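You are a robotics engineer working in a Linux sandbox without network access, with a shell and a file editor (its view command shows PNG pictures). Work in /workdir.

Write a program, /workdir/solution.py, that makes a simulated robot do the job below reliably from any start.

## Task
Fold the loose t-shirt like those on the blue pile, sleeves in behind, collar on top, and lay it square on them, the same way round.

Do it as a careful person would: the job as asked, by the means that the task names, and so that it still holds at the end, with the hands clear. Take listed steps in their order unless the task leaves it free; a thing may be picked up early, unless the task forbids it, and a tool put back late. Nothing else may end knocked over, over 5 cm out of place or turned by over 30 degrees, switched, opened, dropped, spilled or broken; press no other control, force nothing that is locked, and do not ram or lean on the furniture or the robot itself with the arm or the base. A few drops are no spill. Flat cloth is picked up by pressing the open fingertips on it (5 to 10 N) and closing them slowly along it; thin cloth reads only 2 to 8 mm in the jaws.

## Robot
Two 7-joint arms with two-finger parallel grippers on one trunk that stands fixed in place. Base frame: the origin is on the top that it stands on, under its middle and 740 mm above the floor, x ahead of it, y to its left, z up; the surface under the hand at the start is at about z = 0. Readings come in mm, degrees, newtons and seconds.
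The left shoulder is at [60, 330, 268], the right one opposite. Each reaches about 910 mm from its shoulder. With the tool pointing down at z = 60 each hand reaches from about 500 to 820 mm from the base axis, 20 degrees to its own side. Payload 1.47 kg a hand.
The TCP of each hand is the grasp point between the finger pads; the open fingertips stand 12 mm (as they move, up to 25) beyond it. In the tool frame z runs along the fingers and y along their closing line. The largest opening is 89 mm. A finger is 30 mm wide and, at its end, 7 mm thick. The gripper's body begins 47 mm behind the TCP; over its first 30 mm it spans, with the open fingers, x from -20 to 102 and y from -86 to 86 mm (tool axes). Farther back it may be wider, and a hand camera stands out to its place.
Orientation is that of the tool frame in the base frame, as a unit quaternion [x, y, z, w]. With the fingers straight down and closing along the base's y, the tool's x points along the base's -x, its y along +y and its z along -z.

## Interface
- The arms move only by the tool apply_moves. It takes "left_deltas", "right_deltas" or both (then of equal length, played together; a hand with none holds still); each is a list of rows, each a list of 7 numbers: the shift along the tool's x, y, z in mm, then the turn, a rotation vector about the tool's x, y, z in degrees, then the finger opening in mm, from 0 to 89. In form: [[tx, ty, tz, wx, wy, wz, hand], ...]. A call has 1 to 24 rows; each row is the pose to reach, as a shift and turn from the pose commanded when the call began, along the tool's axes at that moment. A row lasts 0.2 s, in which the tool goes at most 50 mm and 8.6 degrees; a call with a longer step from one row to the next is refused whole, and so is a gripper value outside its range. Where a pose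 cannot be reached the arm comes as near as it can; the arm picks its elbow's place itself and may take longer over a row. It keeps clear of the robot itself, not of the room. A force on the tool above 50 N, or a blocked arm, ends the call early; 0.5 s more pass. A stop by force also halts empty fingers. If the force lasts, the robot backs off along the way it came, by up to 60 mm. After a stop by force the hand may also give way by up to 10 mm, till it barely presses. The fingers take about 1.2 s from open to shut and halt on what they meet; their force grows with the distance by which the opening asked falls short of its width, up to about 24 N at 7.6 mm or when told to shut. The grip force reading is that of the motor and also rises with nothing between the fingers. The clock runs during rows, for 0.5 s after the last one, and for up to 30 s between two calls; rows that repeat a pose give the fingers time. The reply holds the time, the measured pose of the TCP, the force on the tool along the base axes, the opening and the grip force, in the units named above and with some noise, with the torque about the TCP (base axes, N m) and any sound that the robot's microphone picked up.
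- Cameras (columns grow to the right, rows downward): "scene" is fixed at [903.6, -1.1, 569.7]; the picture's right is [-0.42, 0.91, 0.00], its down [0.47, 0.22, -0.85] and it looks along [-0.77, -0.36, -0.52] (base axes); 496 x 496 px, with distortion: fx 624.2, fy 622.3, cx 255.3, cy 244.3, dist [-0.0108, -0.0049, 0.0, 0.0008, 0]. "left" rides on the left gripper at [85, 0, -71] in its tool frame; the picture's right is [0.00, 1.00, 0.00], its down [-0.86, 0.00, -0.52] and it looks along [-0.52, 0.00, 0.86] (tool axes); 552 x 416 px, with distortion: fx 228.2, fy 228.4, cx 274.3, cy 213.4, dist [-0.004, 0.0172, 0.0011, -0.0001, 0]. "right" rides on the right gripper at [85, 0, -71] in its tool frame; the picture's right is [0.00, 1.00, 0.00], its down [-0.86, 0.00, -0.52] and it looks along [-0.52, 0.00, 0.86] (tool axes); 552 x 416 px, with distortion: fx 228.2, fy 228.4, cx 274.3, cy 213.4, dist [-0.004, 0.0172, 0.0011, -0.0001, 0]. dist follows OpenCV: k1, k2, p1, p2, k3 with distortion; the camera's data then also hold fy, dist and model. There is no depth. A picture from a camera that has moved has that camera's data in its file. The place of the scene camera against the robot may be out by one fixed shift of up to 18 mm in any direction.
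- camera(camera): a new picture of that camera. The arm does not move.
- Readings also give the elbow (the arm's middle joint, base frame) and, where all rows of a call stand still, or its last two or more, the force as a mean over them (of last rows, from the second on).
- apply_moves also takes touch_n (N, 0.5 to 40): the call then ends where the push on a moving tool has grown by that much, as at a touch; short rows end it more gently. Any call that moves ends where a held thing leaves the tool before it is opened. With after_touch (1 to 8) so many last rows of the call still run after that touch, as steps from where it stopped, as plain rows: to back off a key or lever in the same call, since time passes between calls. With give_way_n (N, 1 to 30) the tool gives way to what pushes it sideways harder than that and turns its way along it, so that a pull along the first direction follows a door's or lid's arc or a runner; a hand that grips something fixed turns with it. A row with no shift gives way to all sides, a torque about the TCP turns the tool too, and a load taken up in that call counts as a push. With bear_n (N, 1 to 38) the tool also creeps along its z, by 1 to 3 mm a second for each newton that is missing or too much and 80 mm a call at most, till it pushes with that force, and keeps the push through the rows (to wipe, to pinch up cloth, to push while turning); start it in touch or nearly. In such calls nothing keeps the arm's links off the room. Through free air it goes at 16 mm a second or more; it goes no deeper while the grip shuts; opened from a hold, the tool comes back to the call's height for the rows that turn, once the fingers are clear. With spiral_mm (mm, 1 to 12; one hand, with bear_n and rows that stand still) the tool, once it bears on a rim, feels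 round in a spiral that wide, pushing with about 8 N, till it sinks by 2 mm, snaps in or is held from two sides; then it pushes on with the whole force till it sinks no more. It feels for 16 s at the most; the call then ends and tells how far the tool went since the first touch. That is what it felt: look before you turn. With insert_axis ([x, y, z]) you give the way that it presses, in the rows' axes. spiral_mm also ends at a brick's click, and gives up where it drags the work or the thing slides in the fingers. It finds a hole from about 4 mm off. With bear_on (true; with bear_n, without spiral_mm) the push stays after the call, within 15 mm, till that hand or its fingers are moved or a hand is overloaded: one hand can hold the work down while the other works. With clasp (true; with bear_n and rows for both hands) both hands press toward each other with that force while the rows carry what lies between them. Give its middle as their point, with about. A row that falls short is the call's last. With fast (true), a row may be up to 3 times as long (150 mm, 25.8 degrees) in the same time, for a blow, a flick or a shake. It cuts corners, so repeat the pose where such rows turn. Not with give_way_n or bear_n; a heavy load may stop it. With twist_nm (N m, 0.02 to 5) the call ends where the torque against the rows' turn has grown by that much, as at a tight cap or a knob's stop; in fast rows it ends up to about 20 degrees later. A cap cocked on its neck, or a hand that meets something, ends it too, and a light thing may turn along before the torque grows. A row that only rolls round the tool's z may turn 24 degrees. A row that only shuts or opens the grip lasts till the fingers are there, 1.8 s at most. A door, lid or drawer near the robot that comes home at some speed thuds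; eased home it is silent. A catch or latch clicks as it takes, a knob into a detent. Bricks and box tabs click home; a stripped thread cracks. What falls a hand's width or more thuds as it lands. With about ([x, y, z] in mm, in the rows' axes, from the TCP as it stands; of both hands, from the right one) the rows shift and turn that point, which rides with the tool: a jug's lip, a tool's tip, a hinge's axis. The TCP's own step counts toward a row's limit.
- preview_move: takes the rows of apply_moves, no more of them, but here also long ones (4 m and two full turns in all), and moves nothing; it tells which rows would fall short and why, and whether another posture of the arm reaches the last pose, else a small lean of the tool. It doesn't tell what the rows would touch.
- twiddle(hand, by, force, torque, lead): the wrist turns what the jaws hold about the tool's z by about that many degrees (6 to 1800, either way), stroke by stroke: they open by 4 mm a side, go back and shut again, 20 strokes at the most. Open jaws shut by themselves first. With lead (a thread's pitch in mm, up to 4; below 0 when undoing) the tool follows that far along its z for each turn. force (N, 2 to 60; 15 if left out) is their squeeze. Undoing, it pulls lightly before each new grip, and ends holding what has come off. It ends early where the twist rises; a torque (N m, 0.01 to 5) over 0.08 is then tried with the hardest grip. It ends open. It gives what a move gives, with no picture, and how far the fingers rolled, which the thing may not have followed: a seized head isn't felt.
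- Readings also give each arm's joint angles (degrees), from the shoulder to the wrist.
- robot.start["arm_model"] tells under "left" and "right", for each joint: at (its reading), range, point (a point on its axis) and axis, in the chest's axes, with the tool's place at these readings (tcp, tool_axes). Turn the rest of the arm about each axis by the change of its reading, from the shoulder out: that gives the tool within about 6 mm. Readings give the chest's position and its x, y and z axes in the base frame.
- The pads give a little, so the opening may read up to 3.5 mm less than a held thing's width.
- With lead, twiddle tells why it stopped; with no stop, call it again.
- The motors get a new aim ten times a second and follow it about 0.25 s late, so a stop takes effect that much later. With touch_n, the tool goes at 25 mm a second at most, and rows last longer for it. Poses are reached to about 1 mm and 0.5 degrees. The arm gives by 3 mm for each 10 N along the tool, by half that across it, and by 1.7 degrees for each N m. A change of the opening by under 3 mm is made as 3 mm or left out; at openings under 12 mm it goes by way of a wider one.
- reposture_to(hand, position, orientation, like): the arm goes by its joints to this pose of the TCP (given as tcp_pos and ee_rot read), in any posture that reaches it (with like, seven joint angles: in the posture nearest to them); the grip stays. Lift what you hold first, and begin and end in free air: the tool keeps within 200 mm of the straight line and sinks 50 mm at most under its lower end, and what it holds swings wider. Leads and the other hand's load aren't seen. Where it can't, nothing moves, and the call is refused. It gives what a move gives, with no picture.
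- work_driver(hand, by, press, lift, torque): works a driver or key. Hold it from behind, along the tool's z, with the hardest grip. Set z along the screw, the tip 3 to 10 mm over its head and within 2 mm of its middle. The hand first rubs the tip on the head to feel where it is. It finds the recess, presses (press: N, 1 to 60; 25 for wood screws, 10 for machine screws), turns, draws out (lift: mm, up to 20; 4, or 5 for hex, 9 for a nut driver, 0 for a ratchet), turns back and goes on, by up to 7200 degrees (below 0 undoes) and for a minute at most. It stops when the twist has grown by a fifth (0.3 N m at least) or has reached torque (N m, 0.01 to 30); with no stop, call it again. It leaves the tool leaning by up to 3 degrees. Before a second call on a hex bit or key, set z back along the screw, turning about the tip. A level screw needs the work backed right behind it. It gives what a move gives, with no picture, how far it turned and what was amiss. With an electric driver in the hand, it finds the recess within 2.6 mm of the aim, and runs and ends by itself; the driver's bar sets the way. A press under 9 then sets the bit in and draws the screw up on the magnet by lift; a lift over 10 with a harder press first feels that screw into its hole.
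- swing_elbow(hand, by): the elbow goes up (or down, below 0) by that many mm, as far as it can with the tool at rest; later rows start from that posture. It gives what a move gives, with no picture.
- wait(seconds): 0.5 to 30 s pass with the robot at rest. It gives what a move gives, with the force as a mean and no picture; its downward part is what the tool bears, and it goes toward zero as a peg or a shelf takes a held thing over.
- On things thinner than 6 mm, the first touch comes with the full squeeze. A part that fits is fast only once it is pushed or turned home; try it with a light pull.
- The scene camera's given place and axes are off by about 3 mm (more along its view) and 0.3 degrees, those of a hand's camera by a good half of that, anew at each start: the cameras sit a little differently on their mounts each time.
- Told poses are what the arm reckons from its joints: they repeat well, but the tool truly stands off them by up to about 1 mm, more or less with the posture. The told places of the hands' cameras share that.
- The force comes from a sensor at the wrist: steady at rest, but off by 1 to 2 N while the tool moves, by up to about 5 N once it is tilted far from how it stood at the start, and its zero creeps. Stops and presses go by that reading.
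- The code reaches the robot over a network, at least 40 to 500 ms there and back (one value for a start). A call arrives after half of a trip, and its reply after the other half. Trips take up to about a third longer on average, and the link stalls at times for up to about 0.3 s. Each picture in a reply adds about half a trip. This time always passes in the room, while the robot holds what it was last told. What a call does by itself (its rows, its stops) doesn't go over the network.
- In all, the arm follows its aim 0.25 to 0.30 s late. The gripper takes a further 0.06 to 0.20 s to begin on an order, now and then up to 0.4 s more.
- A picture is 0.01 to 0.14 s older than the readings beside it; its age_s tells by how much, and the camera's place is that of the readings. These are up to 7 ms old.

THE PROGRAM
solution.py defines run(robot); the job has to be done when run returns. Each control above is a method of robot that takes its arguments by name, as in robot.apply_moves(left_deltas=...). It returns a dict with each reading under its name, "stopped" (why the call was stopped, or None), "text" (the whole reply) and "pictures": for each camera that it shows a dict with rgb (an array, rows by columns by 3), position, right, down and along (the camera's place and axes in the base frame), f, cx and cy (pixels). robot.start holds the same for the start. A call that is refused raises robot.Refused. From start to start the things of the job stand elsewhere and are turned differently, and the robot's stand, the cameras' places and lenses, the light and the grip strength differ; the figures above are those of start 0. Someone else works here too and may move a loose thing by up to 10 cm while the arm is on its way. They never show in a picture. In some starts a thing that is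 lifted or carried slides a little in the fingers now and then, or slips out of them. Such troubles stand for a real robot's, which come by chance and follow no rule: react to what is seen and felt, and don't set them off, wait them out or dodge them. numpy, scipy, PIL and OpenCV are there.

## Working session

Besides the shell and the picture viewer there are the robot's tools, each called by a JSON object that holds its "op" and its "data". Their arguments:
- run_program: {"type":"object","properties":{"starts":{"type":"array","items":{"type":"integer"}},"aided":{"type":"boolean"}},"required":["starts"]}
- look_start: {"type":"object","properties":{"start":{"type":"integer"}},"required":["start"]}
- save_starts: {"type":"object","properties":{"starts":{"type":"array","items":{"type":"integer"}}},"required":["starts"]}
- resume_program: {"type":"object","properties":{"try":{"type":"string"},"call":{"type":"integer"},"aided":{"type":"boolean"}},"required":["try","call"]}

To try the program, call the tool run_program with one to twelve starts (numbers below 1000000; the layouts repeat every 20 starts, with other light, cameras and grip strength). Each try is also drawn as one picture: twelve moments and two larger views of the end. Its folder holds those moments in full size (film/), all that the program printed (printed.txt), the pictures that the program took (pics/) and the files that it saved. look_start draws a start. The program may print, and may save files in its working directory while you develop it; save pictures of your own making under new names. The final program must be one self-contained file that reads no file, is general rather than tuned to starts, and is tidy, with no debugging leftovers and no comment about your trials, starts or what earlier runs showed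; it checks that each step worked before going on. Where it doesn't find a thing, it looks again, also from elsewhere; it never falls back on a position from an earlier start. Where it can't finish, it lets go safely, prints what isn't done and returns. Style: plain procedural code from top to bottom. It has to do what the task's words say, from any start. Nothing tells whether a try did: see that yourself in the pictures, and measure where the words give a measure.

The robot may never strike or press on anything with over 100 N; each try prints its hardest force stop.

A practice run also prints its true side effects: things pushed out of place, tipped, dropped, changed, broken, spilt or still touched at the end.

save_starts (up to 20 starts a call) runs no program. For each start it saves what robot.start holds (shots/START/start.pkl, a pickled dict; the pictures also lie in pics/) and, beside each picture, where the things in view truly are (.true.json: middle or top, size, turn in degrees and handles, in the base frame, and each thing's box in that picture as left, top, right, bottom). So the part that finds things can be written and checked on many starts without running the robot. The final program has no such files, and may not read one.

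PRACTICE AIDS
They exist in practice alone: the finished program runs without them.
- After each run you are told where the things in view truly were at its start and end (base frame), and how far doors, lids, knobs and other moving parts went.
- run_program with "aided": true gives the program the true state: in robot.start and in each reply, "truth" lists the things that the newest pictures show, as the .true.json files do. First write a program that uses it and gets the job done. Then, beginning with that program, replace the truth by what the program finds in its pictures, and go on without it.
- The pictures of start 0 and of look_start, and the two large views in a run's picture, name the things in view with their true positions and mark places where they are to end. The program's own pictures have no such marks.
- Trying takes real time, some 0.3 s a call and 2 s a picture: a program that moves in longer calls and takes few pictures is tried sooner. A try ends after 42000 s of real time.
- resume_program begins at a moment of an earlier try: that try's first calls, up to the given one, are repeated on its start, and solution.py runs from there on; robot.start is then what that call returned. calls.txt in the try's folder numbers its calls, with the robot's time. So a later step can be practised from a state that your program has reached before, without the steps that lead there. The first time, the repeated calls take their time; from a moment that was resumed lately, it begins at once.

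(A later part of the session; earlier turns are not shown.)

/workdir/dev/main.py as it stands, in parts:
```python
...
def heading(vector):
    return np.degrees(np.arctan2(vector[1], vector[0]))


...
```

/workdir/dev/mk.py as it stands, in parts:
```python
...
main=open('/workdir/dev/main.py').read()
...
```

```bash
cd /workdir && sed -n 420,900p dev/main.py
```

```text
    return pile


def find_pile(robot, job):
    """Look around between the arms for the pile."""
    for bearing, distance in ((60, 300), (63, 400), (35, 300), (85, 320)):
        spot = ARM_BASE["right"] + distance * direction(bearing)
        glimpse = measure_pile(job, look_at_pile(robot, job, spot), spot, 30)
        job["pile"] = glimpse and survey_pile(robot, job, glimpse["frame"][0])
        if job["pile"]:
            return
    raise Trouble("the pile was not found")


def edge_offset(job, picture, edge, normal, z):
    """How far beyond this point the cloth really ends. A mishap if it doesn't lie as it was last seen."""
    steps = np.arange(-30.0, 30.0, 0.5)
    points = flat(edge) + z * UP + steps[None, :, None] * normal + np.arange(-8, 9, 2)[:, None, None] * np.cross(UP, normal)
    offset = np.median(is_blue(colours_at(picture, points)).sum(axis=1)) * 0.5 - 30
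    grid = level_grid(edge, 80, z)
    covered = cv2.fillPoly(np.zeros(grid.shape[:2], np.uint8), [(job["shirt"]["outline"] - grid[0, 0])[:, :2].astype(np.int32)], 1)
    bare = is_pale(colours_at(picture, grid)) & ~grown(covered == 0, 12)
    print("  edge offset", offset, "bare", bare.sum())  #DEV
    if abs(offset) > 18 or bare.sum() > 300:
        raise Mishap("the shirt has moved")
    return offset


# ---------------------------------------------------------------- handling cloth

def pinch(robot, job, hand, edge, normal, yaw, bite=32.0, thickness=4.0, overlap=1.0, scoop=0.0):
    """Take hold of an edge. The inner finger pins the cloth while the outer one, lower by the scoop angle, gathers it."""
    centre, lean = flat(edge) - normal * (overlap + bite / 2), -scoop * normal
    move(robot, job, hand, [(centre + (thickness + 45) * UP, yaw, lean, bite)])
    centre = centre + normal * np.clip(edge_offset(job, take_picture(robot, hand), edge, normal, thickness / 2), -10, 10)
    move(robot, job, hand, [(centre + (thickness + 5) * UP, yaw, lean, bite)], pace=25)
    if np.linalg.norm(pose_now(job, hand)[0] - centre - (thickness + 5) * UP) > 12:
        raise Mishap(f"the {hand} hand does not reach the edge")
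    move(robot, job, hand, [(centre - 6 * UP, yaw, lean, bite)], pace=5, touch_n=4)
    tip = pose_now(job, hand)[0]
    inward = np.sin(np.radians(scoop)) * UP - np.cos(np.radians(scoop)) * normal
    stops = [(tip + inward * (bite - max(opening, 4)) / 2, yaw, lean, opening) for opening in np.linspace(bite, 0, int(bite / 5) + 1)]
    move(robot, job, hand, stops, bear_n=7)
    job["holding"].append(hand)
    check_grip(job)


def arc(start, goal, height, count):
    """The stops of a swing that turns the held edge over, from one (fingertip, yaw, lean) to another."""
    stops = []
    for part in np.arange(1, count + 1) / count:
        eased = (part + (1 - np.cos(np.pi * part)) / 2) / 2
        tip = start[0] + eased * (goal[0] - start[0]) + height * np.sin(np.pi * part) * UP
        stops.append((tip, start[1] + part * (goal[1] - start[1]), start[2] + part * (goal[2] - start[2]), 0))
    return stops


def let_go(robot, job, way, smooth):
    """Open with the lower finger at rest; then either wipe the edge down the way it points, or draw back from it."""
    paths = {}
    for hand in job["holding"]:
        tip, yaw, lean = pose_now(job, hand)
        _, closing, fingers = tool_rotation(yaw, lean).as_matrix().T
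        opened, splay = tip - 15 * closing * np.sign(closing @ way), lean - (lean @ way) * way
        paths[hand] = [((tip + opened) / 2, yaw, lean, 15), (opened, yaw, lean, 30)]
        if smooth:
            paths[hand].append((tip + 6 * way + 7 * UP, yaw, splay + (lean - splay) / 4, 30))
            paths[hand] += [(tip + ahead * way + z * UP, yaw, splay, 30) for ahead, z in ((36, 7), (40, -5), (40, -5), (40, 60))]
        else:
            clear = opened - 44 * fingers + 6 * way
            paths[hand] += [(opened - 22 * fingers + 6 * way, yaw, lean, 30), (clear, yaw, lean, 30), (clear + 75 * UP, yaw, splay + 0.5 * (lean - splay), 30)]
    job["holding"] = []
    move_hands(robot, job, paths, pace=16)


def fold_edge(robot, job, edge, normal, bite, goal, way, lean, height):
    """Pinch an edge with the right hand and turn it over onto the goal, where it points this way."""
    yaw = nearest_turn(heading(normal) + 90, WORK_HEADING + 180, 180)
    pinch(robot, job, "right", edge, normal, yaw, bite)
    start = pose_now(job, "right")
    tip = flat(goal) - (bite - 2) * way + height * UP
    span = np.linalg.norm(flat(tip - start[0]))
    end = (tip, nearest_turn(heading(way) + 90, yaw, 180), -lean * way)
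    move(robot, job, "right", arc(start, end, max(30.0, 0.35 * span), int(max(8, span / 16))))
    let_go(robot, job, way, smooth=True)


def press(robot, job, frame, spots):
    """Pat the cloth flat with the fingertips at each spot (across, along, height to aim at), which takes about 10 N."""
    yaw, stops = heading(frame[2]) + 90, []
    for across, along, z in spots:
        if reach("right", from_frame(frame, [across, along])) > NEAREST:
            stops += [(from_frame(frame, [across, along], z + lift), yaw, UPRIGHT, 44) for lift in (48, 46, 10, 0, 0, 36, 50)]
    move(robot, job, "right", [(stops[0][0] + 30 * UP, yaw, UPRIGHT, 44), *stops])


def slide_shirt(robot, job, spot, target):
    """Bear on this spot of the shirt with the spread fingertips and slide it until its frame is the target."""
    shirt = job["shirt"]
    start, goal = from_frame(shirt["frame"], spot), from_frame(target, spot)
    yaw = nearest_turn(heading(shirt["frame"][2]), WORK_HEADING + 180, 180)
    goal_yaw = yaw + nearest_turn(heading(target[2]) - heading(shirt["frame"][2]), 0, 360)
    move(robot, job, "right", [(start + (height - SPREAD_RISE) * UP, yaw, UPRIGHT, 89) for height in (60, 15)])
    move(robot, job, "right", [(start - (6 + SPREAD_RISE) * UP, yaw, UPRIGHT, 89)], pace=5, touch_n=3)
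    goal = goal + pose_now(job, "right")[0][2] * UP
    beyond = goal + 0.07 * flat(goal - start)    # the ends lag behind, and coming back straightens the cloth
    move(robot, job, "right", [(place, goal_yaw, UPRIGHT, 89) for place in (beyond, beyond, goal)], pace=16, bear_n=4)
    move(robot, job, "right", [(goal + 60 * UP, goal_yaw, UPRIGHT, 89)])
    shirt.update(frame=target, outline=from_frame(target, to_frame(shirt["frame"], shirt["outline"])))


def pinch_corners(robot, job, frame, local, depth, inset, **grip):
    """Take the two corners at the near end of an outline, right hand first. Gives half the distance between them."""
    _, across, along = frame
    yaw, corners = heading(along) + 90, {}
    sides = span_at(local, local[:, 1].min() + depth)
    for hand, place in (("right", sides[1] - inset), ("left", sides[0] + inset)):
        corners[hand] = np.array([place, local[np.abs(local[:, 0] - place) < 10, 1].min() + 1])
    take_posture(robot, job, "right", (from_frame(frame, corners["right"] + [0, 100], 160), yaw, UPRIGHT, 89), -28)
    pinch(robot, job, "right", from_frame(frame, corners["right"]), -along, yaw, **grip)
    tip = pose_now(job, "right")[0]
    above = from_frame(frame, corners["left"] + [-20, 100], 130)
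    move_hands(robot, job, {"right": [(tip + 7 * UP, yaw, -10 * across, 0), (tip + 9 * UP, yaw, -28 * across, 0)],
                            "left": [((pose_now(job, "left")[0] + above) / 2, yaw, UPRIGHT, 40), (above, yaw, UPRIGHT, 40)]})
    pinch(robot, job, "left", from_frame(frame, corners["left"]), -along, yaw, **grip)
    return (corners["right"][0] - corners["left"][0]) / 2


def side_by_side(frame, half, along, z, lean):
    """A stop for each hand on a line across the frame, leaning back along it, the wrists apart and off the left base."""
    wrist = from_frame(frame, [-half, along + 220 * np.sin(np.radians(lean))])
    dodge = np.clip((270 - reach("left", wrist)) / 3.5, 0, 18) * min(lean / 40, 1)
    splay = {"left": 7 - dodge, "right": 16 + dodge}
    return {hand: (from_frame(frame, [SIDE[hand] * half, along], z), nearest_turn(heading(frame[2]) + 90, 135, 360),
                   -lean * frame[2] - SIDE[hand] * splay[hand] * frame[1], 0) for hand in SIDE}


def carry(robot, job, stops, pace):
    move_hands(robot, job, {hand: [stop[hand] for stop in stops] for hand in SIDE}, pace=pace)


# ---------------------------------------------------------------- the steps of the job

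def plan_fold(shirt, side, crease):
    """What to turn over next on this side, as (edge, its normal, bite, goal, the way it points there, lean), or None."""
    origin, across, along = shirt["frame"]
    frame = origin, side * across, along
    local = to_frame(frame, shirt["outline"])
    grip = local[local[:, 0].argmax()]
    if grip[0] < crease + 16:
        return None
    if grip[0] > shirt["half"] + 40:
        sleeve = local[(local[:, 0] > shirt["half"] + 15) & (local[:, 1] > 0.4 * shirt["length"])]
        upper, lower = sleeve[(sleeve @ [1, 0.15]).argmax()], sleeve[(sleeve @ [0.3, -1]).argmax()]
        grip, normal = lower + 0.35 * (upper - lower), [upper[1] - lower[1] + 1, lower[0] - upper[0]]
        bite, goal, way, lean = 32, [2 * crease - grip[0], grip[1] + 14], [-1, -0.4], 35
    elif grip[0] > crease + 28 and grip[1] < 0.3 * shirt["length"]:
        grip = local[(local @ [1, -0.25]).argmax()]
        normal = grip - local[np.linalg.norm(local - grip, axis=1) < 28].mean(axis=0)
        bite, goal, way, lean = 22, [2 * crease - shirt["half"], 6], [-1, -1], 22
    else:
        normal, bite, goal, way, lean = [1, 0], 32, [2 * crease - grip[0] - 12, grip[1]], [-1, 0], 22
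    normal, way = (unit(from_frame(frame, vector) - origin) for vector in (normal, way))
    lean = lean if side < 0 else max(lean - 25, 0)    # leaning away from its base, the wrist would flip
    return from_frame(frame, grip), normal, bite, from_frame(frame, goal), way, lean


def fold_side(robot, job, side):
    """Fold in the sleeve, then the hem's corner and whatever else is outside the crease; slide the shirt to reach them."""
    shirt, crease = job["shirt"], job["pile"]["width"] / 2 + 6
    for _ in range(2 * TRIES):
        plan = plan_fold(shirt, side, crease)
        if plan is None:
            return
        origin, _, along = shirt["frame"]
        distance = reach("right", plan[0])
        try:
            if NEAREST < distance < FARTHEST:
                on_sleeve = side < 0 and to_frame(shirt["frame"], plan[0])[1] > 0.45 * shirt["length"]
                fold_edge(robot, job, *plan, height=19 if on_sleeve else 14)
            else:
                shift = (np.clip(distance, NEAREST + 20, FARTHEST - 20) - distance) * unit(plan[0] - ARM_BASE["right"])
                slide_shirt(robot, job, [0, 0.45 * shirt["length"]], make_frame(origin + shift, heading(along)))
        except Mishap as mishap:
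            print("Looking again:", mishap)
            rise(robot, job)
        look_at_shirt(robot, job, lambda across, along: side * across < 60)
    raise Trouble("a side would not stay folded in")


def make_strip(robot, job):
    """Fold both sides in and press their creases and the sleeves."""
    shirt = job["shirt"]
    fold_side(robot, job, 1)
    fold_side(robot, job, -1)
    save(job, "strip")  #DEV
    local = to_frame(shirt["frame"], shirt["outline"])
    places = shirt["length"] * np.array([0.18, 0.41, 0.64, 0.86])
    press(robot, job, shirt["frame"], [*[(span_at(local, place)[1] - 12, place, -3) for place in places],
                                       *[(0, shirt["length"] * part, 2) for part in (0.75, 0.63)],
                                       *[(span_at(local, place)[0] + 12, place, -3) for place in places[::-1]]])
    look_at_shirt(robot, job, lambda across, along: along > 0)


def work_site(job):
    """The frame for the strip: the hem within both hands' reach, the whole of it on the table and clear of the pile."""
    length, (normal, limit) = job["shirt"]["length"], job["table_edge"]
    strip = np.array([[across, along] for across in (-100, 100) for along in np.linspace(0, length - 20, 12)])
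    pile = cKDTree(job["pile"]["outline"])

    def margin(frame):
        grip, points = from_frame(frame, [-72, 17]), from_frame(frame, strip)
        return min(FARTHEST - reach("left", grip), reach("right", grip) - 165, limit + 9 - (points @ normal).max(),
                   (pile.query(points)[0].min() - 15) / 2) - 2 * abs(heading(frame[2]) - WORK_HEADING + 2)

    sites = [make_frame(ARM_BASE["right"] + [x, y, 0], angle) for x in range(180, 280, 5) for y in range(-140, -40, 5)
             for angle in WORK_HEADING + np.arange(-22, 1, 5)]
    return max(sites, key=margin)


def bring_within_reach(robot, job):
    shirt, site = job["shirt"], work_site(job)
    print("site", site[0] @ AA, site[0] @ BB, heading(site[2]))  #DEV
    for _ in range(TRIES):
        ends = [[0, 0], [0, shirt["length"]]]
        if (np.linalg.norm(from_frame(shirt["frame"], ends) - from_frame(site, ends), axis=1) < [15, 35]).all():
            return
        along = 0.5 * shirt["length"]
        slide_shirt(robot, job, [span_at(to_frame(shirt["frame"], shirt["outline"]), along).mean(), along], site)
        look_at_shirt(robot, job, lambda across, along: along < 0.9 * shirt["length"])
    raise Trouble("the shirt could not be slid within reach of both hands")


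def turn_hem_over(robot, job):
    shirt = job["shirt"]
    frame = shirt["frame"]
    _, across, along = frame
    local = to_frame(frame, shirt["outline"])
    half = pinch_corners(robot, job, frame, local, 30, 24, thickness=6)
    middle = np.mean([span_at(local, part * shirt["length"]).mean() for part in (0.75, 0.82, 0.88)])
    end = min(2 * (shirt["length"] - job["pile"]["length"]), shirt["length"] - 26)
    starts, paths = {hand: pose_now(job, hand) for hand in SIDE}, {}
    for hand, splay in (("left", 15), ("right", 8)):
        tip, yaw, _ = starts[hand]
        goal = from_frame(frame, [middle + SIDE[hand] * half, end - to_frame(frame, tip)[1]], 19)
        paths[hand] = arc(starts[hand], (goal, yaw, -25 * along - SIDE[hand] * splay * across), 150, 24)
    try:
        move_hands(robot, job, paths)
    except Mishap:
        for hand in job["holding"]:
            done = np.argmin([np.linalg.norm(stop[0] - pose_now(job, hand)[0]) for stop in paths[hand]])
            back = (starts[hand][0] + 6 * UP - 5 * along, starts[hand][1], starts[hand][2], 0)
            paths[hand] = [*paths[hand][done::-1], back]
        if job["holding"]:
            move_hands(robot, job, {hand: paths[hand] for hand in job["holding"]})
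            let_go(robot, job, -along, smooth=False)
        raise
    let_go(robot, job, along, smooth=True)


def fold_in_half(robot, job):
    """Fold the hem up to the collar, press the packet, and check it against the pile."""
    shirt = job["shirt"]
    for _ in range(TRIES):
        bring_within_reach(robot, job)
        save(job, "slid")  #DEV
        try:
            turn_hem_over(robot, job)
        except Mishap as mishap:
            print("Looking again:", mishap)
            rise(robot, job)
        park_left(robot, job)
        look_at_shirt(robot, job, lambda across, along: along > 0.6 * shirt["length"], z=10)
        if to_frame(shirt["frame"], shirt["outline"])[:, 1].min() > 0.2 * shirt["length"]:
            return
        fold_side(robot, job, 1)
        fold_side(robot, job, -1)
    raise Trouble("the hem could not be folded up")


def press_packet(robot, job):
    shirt, pile = job["shirt"], job["pile"]
    packet = measure_packet(shirt["outline"], heading(shirt["frame"][2]))
    describe_pile(job, packet)  #DEV
    if max(abs(packet[size] - pile[size]) for size in ("width", "length")) > 40 or packet["fill"] < 0.8:
        raise Trouble("the fold came out crooked")
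    edge, fold = packet["width"] / 2 - 12, 35 - packet["length"] / 2
    press(robot, job, packet["frame"], [*[(edge, fold + along, 0) for along in (125, 70, 0)], (40, fold, 0), (0, fold, 0), (-40, fold, 0),
                                        *[(-edge, fold + along, 0) for along in (0, 70, 125)], (-35, fold + 95, 4), (35, fold + 95, 4)])
    look_at_shirt(robot, job, lambda across, along: along > 0, z=10)


def lift_packet(robot, job, high):
    """Take the packet by its fold and lift it until it hangs. Gives half the distance between the hands."""
    packet = measure_packet(job["shirt"]["outline"], heading(job["shirt"]["frame"][2]))
    describe_pile(job, packet)  #DEV
    frame = packet["frame"]
    half = pinch_corners(robot, job, frame, to_frame(frame, packet["outline"]), 45, 28, bite=40, thickness=14, overlap=-2, scoop=12)
    job["home"] = make_frame((pose_now(job, "left")[0] + pose_now(job, "right")[0]) / 2, heading(frame[2])), half
    carry(robot, job, [side_by_side(job["home"][0], half, along, z, lean) for along, z, lean in ((10, 80, 0), (35, 190, 5), (35, high, 5))], 22)
    return half


def check_pile(robot, job, half, high):
    """Carry the packet to before the pile, where the hands' cameras see whether that still lies where it did."""
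    for shift in (0, 0, 70, -60):
        frame, top = job["pile"]["frame"], job["pile"]["top"]
        carry(robot, job, [side_by_side(frame, half, 230 + shift, high, 5)], 30)
        seen = (measure_pile(job, take_picture(robot, "right"), frame[0], top)
                or measure_pile(job, take_picture(robot, "left"), frame[0], top))
        describe_pile(job, seen)  #DEV
        if seen:
            slant = 5 * seen["frame"][2]    # seen from here, the face of the fold adds to the outline
            seen = make_frame(seen["frame"][0] - slant, heading(seen["frame"][2]))
            if np.linalg.norm(seen[0] - frame[0]) < 9 and abs(heading(seen[2]) - heading(frame[2])) < 3:
                return
            job["pile"]["frame"] = seen
    raise Trouble("the pile is no longer in sight")


def set_down(robot, job):
    """Let go of the cloth; a packet that hangs from the hands is first laid down where it was taken."""
    if job["holding"] and job["home"]:
        (frame, half), high = job["home"], pose_now(job, job["holding"][0])[0][2]
        descent = [(150, high)] * int(high > 200) + [(along, z) for along, z in ((150, 200), (100, 130), (45, 65)) if z < high]
        job["holding"] = []
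        carry(robot, job, [side_by_side(frame, half, along, z, 0) for along, z in (*descent, (0, 22))], 22)
    job["home"] = None
    rise(robot, job)


def bring_over_pile(robot, job):
    """Hang the packet over the pile's collar. Gives the stops that lay it down, away from the collar."""
    top, length = job["pile"]["top"], job["pile"]["length"]
    high, collar, fold = top + length + 22, -length / 2, length / 2
    half = lift_packet(robot, job, high)
    check_pile(robot, job, half, high)
    frame = make_frame(from_frame(job["pile"]["frame"], [-3.5, 7]), heading(job["pile"]["frame"][2]) + 2)
    lean = 55 - np.clip((reach("right", from_frame(frame, [half, fold + 180])) - 630) / 3, 0, 20)
    carry(robot, job, [side_by_side(frame, half, collar + 50, high, lean - 3), side_by_side(frame, half, collar, high - 10, lean)], 30)
    descent = [(collar, 194), (collar + 36, 154), (0, 94), (fold - 61, 52), (fold - 36, 20)]
    return [side_by_side(frame, half, along, top + z, lean) for along, z in descent]


def lay_on_pile(robot, job):
    for _ in range(TRIES):
        try:
            stops = bring_over_pile(robot, job)
            break
        except Mishap as mishap:
            print("Looking again:", mishap)
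            set_down(robot, job)
            park_left(robot, job)
            look_at_shirt(robot, job, lambda across, along: along > 0, z=10)
    else:
        raise Trouble("the packet could not be carried to the pile")
    job["home"] = None
    try:
        carry(robot, job, stops, 15)
    except Mishap as mishap:
        if len(job["holding"]) != 1:
            raise
        print("Going on with one hand:", mishap)
        z = pose_now(job, "right")[0][2]
        carry(robot, job, [stop for stop in stops[:-1] if stop["right"][0][2] < z] + stops[-1:], 15)
    let_go(robot, job, job["pile"]["frame"][2], smooth=False)
    rise(robot, job)
    park_left(robot, job)


def inspect_pile(robot, job):
    """The pile must have grown in height, but not in outline."""
    before = job["pile"]
    after = survey_pile(robot, job, before["frame"][0])
    if not after or after["top"] < before["top"] + 8:
        raise Trouble("the shirt is not seen on the pile")
    overhang = (np.abs(to_frame(before["frame"], after["outline"])).max(axis=0) - [before["width"] / 2, before["length"] / 2]).max()
    if overhang > 25 or after["frame"][2] @ before["frame"][2] < 0.98:
        raise Trouble(f"the shirt lies askew on the pile, {overhang:.0f} mm over its edge")
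    print(f"Done: the shirt lies folded on the pile, at most {max(overhang, 0):.0f} mm over its edges.")


def get_ready(robot, job):
    park_left(robot, job)
    find_shirt(robot, job)
    find_pile(robot, job)
    look_at_shirt(robot, job, lambda across, along: along > 0)


def run(robot):
    job = {"reply": robot.start, "holding": [], "home": None}
    robot = Spy(robot, job)  #DEV
    steps = [(get_ready, "finding the shirt and the pile"), (make_strip, "folding the sides in"),
             (fold_in_half, "folding it in half"), (press_packet, "pressing it"),
             (lay_on_pile, "laying it on the pile"), (inspect_pile, "the last check")]
    for number, (step, _) in enumerate(steps):
        try:
            step(robot, job)
            save(job, step.__name__)  #DEV
        except (Trouble, Mishap, robot.Refused) as trouble:
            print(f"Stopped: {trouble}. Not done: {', '.join(name for _, name in steps[number:])}.")
            try:
                set_down(robot, job)
            except (Mishap, robot.Refused) as mishap:
                print("The hands could not be drawn clear:", mishap)
            return
    finale(robot, job)  #DEV
```

```bash
cd /workdir && cp dev/main.py dev/main_023.py && python3 - <<'EOF'
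s=open('dev/main.py').read()
s=s.replace('''    shirt, crease = job["shirt"], job["pile"]["width"] / 2 + 6
''','''    shirt, crease = job["shirt"], job["pile"]["width"] / 2 + 9 + 3 * side
''')
s=s.replace("bite, goal, way, lean = 22, [2","bite, goal, way, lean = 24, [2")
s=s.replace('''[-3.5, 7]), heading(job["pile"]["frame"][2]) + 2)''','''[-5, 6]), heading(job["pile"]["frame"][2]) + 1)''')
open('dev/main.py','w').write(s)
EOF
diff dev/main.py dev/main_023.py; cat dev/spy.py; cat dev/mk.py; cat dev/sum.sh
```

```text
579c579
<         bite, goal, way, lean = 24, [2 * crease - shirt["half"], 6], [-1, -1], 22
---
>         bite, goal, way, lean = 22, [2 * crease - shirt["half"], 6], [-1, -1], 22
589c589
<     shirt, crease = job["shirt"], job["pile"]["width"] / 2 + 9 + 3 * side
---
>     shirt, crease = job["shirt"], job["pile"]["width"] / 2 + 6
757c757
<     frame = make_frame(from_frame(job["pile"]["frame"], [-5, 6]), heading(job["pile"]["frame"][2]) + 1)
---
>     frame = make_frame(from_frame(job["pile"]["frame"], [-3.5, 7]), heading(job["pile"]["frame"][2]) + 2)


import time, pickle, sys
AA=np.array([1,-1,0])/2**.5; BB=np.array([1,1,0])/2**.5
def T(a,b,z=0): return a*AA+b*BB+z*UP
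np.set_printoptions(precision=1,suppress=True,linewidth=200)
class Spy:
    def __init__(s,robot,job): s.r=robot; s.job=job; job['calls']=job.get('calls',0); s.Refused=robot.Refused; s.start=robot.start
    def __getattr__(s,n):
        f=getattr(s.r,n)
        def g(**k):
            r=f(**k); s.job['calls']+=1
            if r.get('truth'): s.job['truth']={**s.job.get('truth',{}),**{(t['name'],t['centre'][2]>20 and 'folded' in t['name']):t for t in r['truth']}}
            return r
        return g
def trace(job,hands):
    r=job['reply'];f=sys._getframe(1);names=[]
    while f and f.f_code.co_name not in('run',):
        if f.f_code.co_name not in('move','move_hands','carry'): names.append(f.f_code.co_name)
        f=f.f_back
    for h in hands:
        p=pose_now(job,h)[0];e=np.array(r[h+'_elbow'])
        odd=[l for l in r['text'].split('\n') if ':' not in l[:28] and 'joints allow' not in l and l.strip()]
        print(f"{job.get('calls',0):3d} {(names or ['run'])[0][:13]:13s} t={r['t']:.1f} {h[0]} ({p@AA:.0f},{p@BB:.0f},{p[2]:.1f}) Fz={r[h+'_contact_force'][2]} w={r[h+'_gripper_width']} gf={r[h+'_grip_force']} q={[round(x) for x in r[h+'_joint angles']]} eb={e@BB:.0f} {(r['stopped'] or '')[:70]} {'' if r['stopped'] else ' | '.join(odd)[:130]}",flush=True)
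def describe(job,err):
    shirt=job['shirt'];o,u,v=shirt['frame'];L=to_frame(shirt['frame'],shirt['outline'])
    prof=[]
    for y in range(15,440,50):
        s=L[np.abs(L[:,1]-y)<1.5,0]
        if len(s): prof.append(f"{y}:{s.min():.0f}/{s.max():.0f}")
    t=job.get('truth',{}).get(('blue t-shirt',False))
    print(f"## o=({o@AA:.0f},{o@BB:.0f}) hd={heading(v):.1f} fit={err:.1f} v={L[:,1].min():.0f}..{L[:,1].max():.0f} top={t and t['top_z']}",' '.join(prof),flush=True)
def describe_pile(job,p):
    if not p: print('## packet None'); return
    o,u,v=p['frame'];s=f"## packet ({o@AA:.1f},{o@BB:.1f}) hd={heading(v):.1f} {p['width']:.0f}x{p['length']:.0f} fill={p['fill']:.2f} top={p.get('top')} edge={heading(job['table_edge'][0]):.1f},{job['table_edge'][1]:.1f}"
    t=job.get('truth',{}).get(('folded blue t-shirt',True))
    if t: s+=f" true pile ({np.array(t['centre'])@AA:.1f},{np.array(t['centre'])@BB:.1f}) hd={t['yaw']-90}"
    print(s,flush=True)
def save(job,name):
    pickle.dump({k:v for k,v in job.items() if k!='reply'},open(f'state_{name}.pkl','wb')); print('SAVED',name,'call',job['calls'],'t',job['reply']['t'])
def tell(job,tag=''):
    t=job.get('truth',{}).get(('blue t-shirt',False));p=job.get('truth',{}).get(('folded blue t-shirt',True))
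    if t and p:
        pile=make_frame(np.array(p['centre']),p['yaw']-90)
        f=lambda P:[tuple(int(round(x)) for x in (*to_frame(pile,np.array(p)),p[2])) for p in P]
        print('## TRUE',tag,'top',t['top_z'],'c',f([t['centre']]),'corners',f(t['corners']),'own',f(t['own_corners']),'neck',f([t['neck']]),flush=True)
def finale(robot,job):
    pile=job['pile']['frame'];o,u,v=pile;yaw=heading(v)+90
    move(robot,job,'right',[(from_frame(pile,[200,90],180),yaw,-20*u,89),(from_frame(pile,[175,10],72),yaw,-42*u,89)])
    take_picture(robot,'right');tell(job)
    move(robot,job,'right',[(from_frame(pile,[200,90],180),yaw,-20*u,89),(T(600,100,300),yaw,UPRIGHT,89)])
    take_picture(robot,'scene')
def restore(robot,states):
    import base64,zlib
    t=robot.start['t']
    job=pickle.loads(zlib.decompress(base64.b64decode(min(states,key=lambda s:abs(s[0]-t))[1]))); job['reply']=robot.start
    return job
"""mk.py [final | eN.py t:state.pkl ...] -> solution.py"""
import sys,base64,zlib,re
main=open('/workdir/dev/main.py').read()
if sys.argv[1:]==['final']:
    out=''.join(l for l in main.splitlines(True) if '#DEV' not in l)
else:
    out=main+open('/workdir/dev/spy.py').read()
    if sys.argv[1:]:
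        st=[(float(a.split(':')[0]),base64.b64encode(zlib.compress(open(a.split(':')[1],'rb').read())).decode()) for a in sys.argv[2:]]
        out+=f'\nSTATES={st!r}\n'+open('/workdir/dev/'+sys.argv[1]).read()
open('/workdir/solution.py','w').write(out)
for r in /workdir/runs/$1*; do echo "== $(basename $r)"; grep -E "${2:-^## (packet|TRUE)|poor|Looking|REFUSED|short by|left the tool|Stopped|Done|Error}" $r/printed.txt | sed -E 's/edge=[^ ]* //; s/Fz=.*eb=/eb=/; s/out of reach, approached as far as the arm can//' | cut -c1-210; done
```

```bash
cd /workdir && python3 dev/mk.py && python3 -c "import ast;ast.parse(open('solution.py').read())" && wc -l solution.py
```

```text
883 solution.py
```

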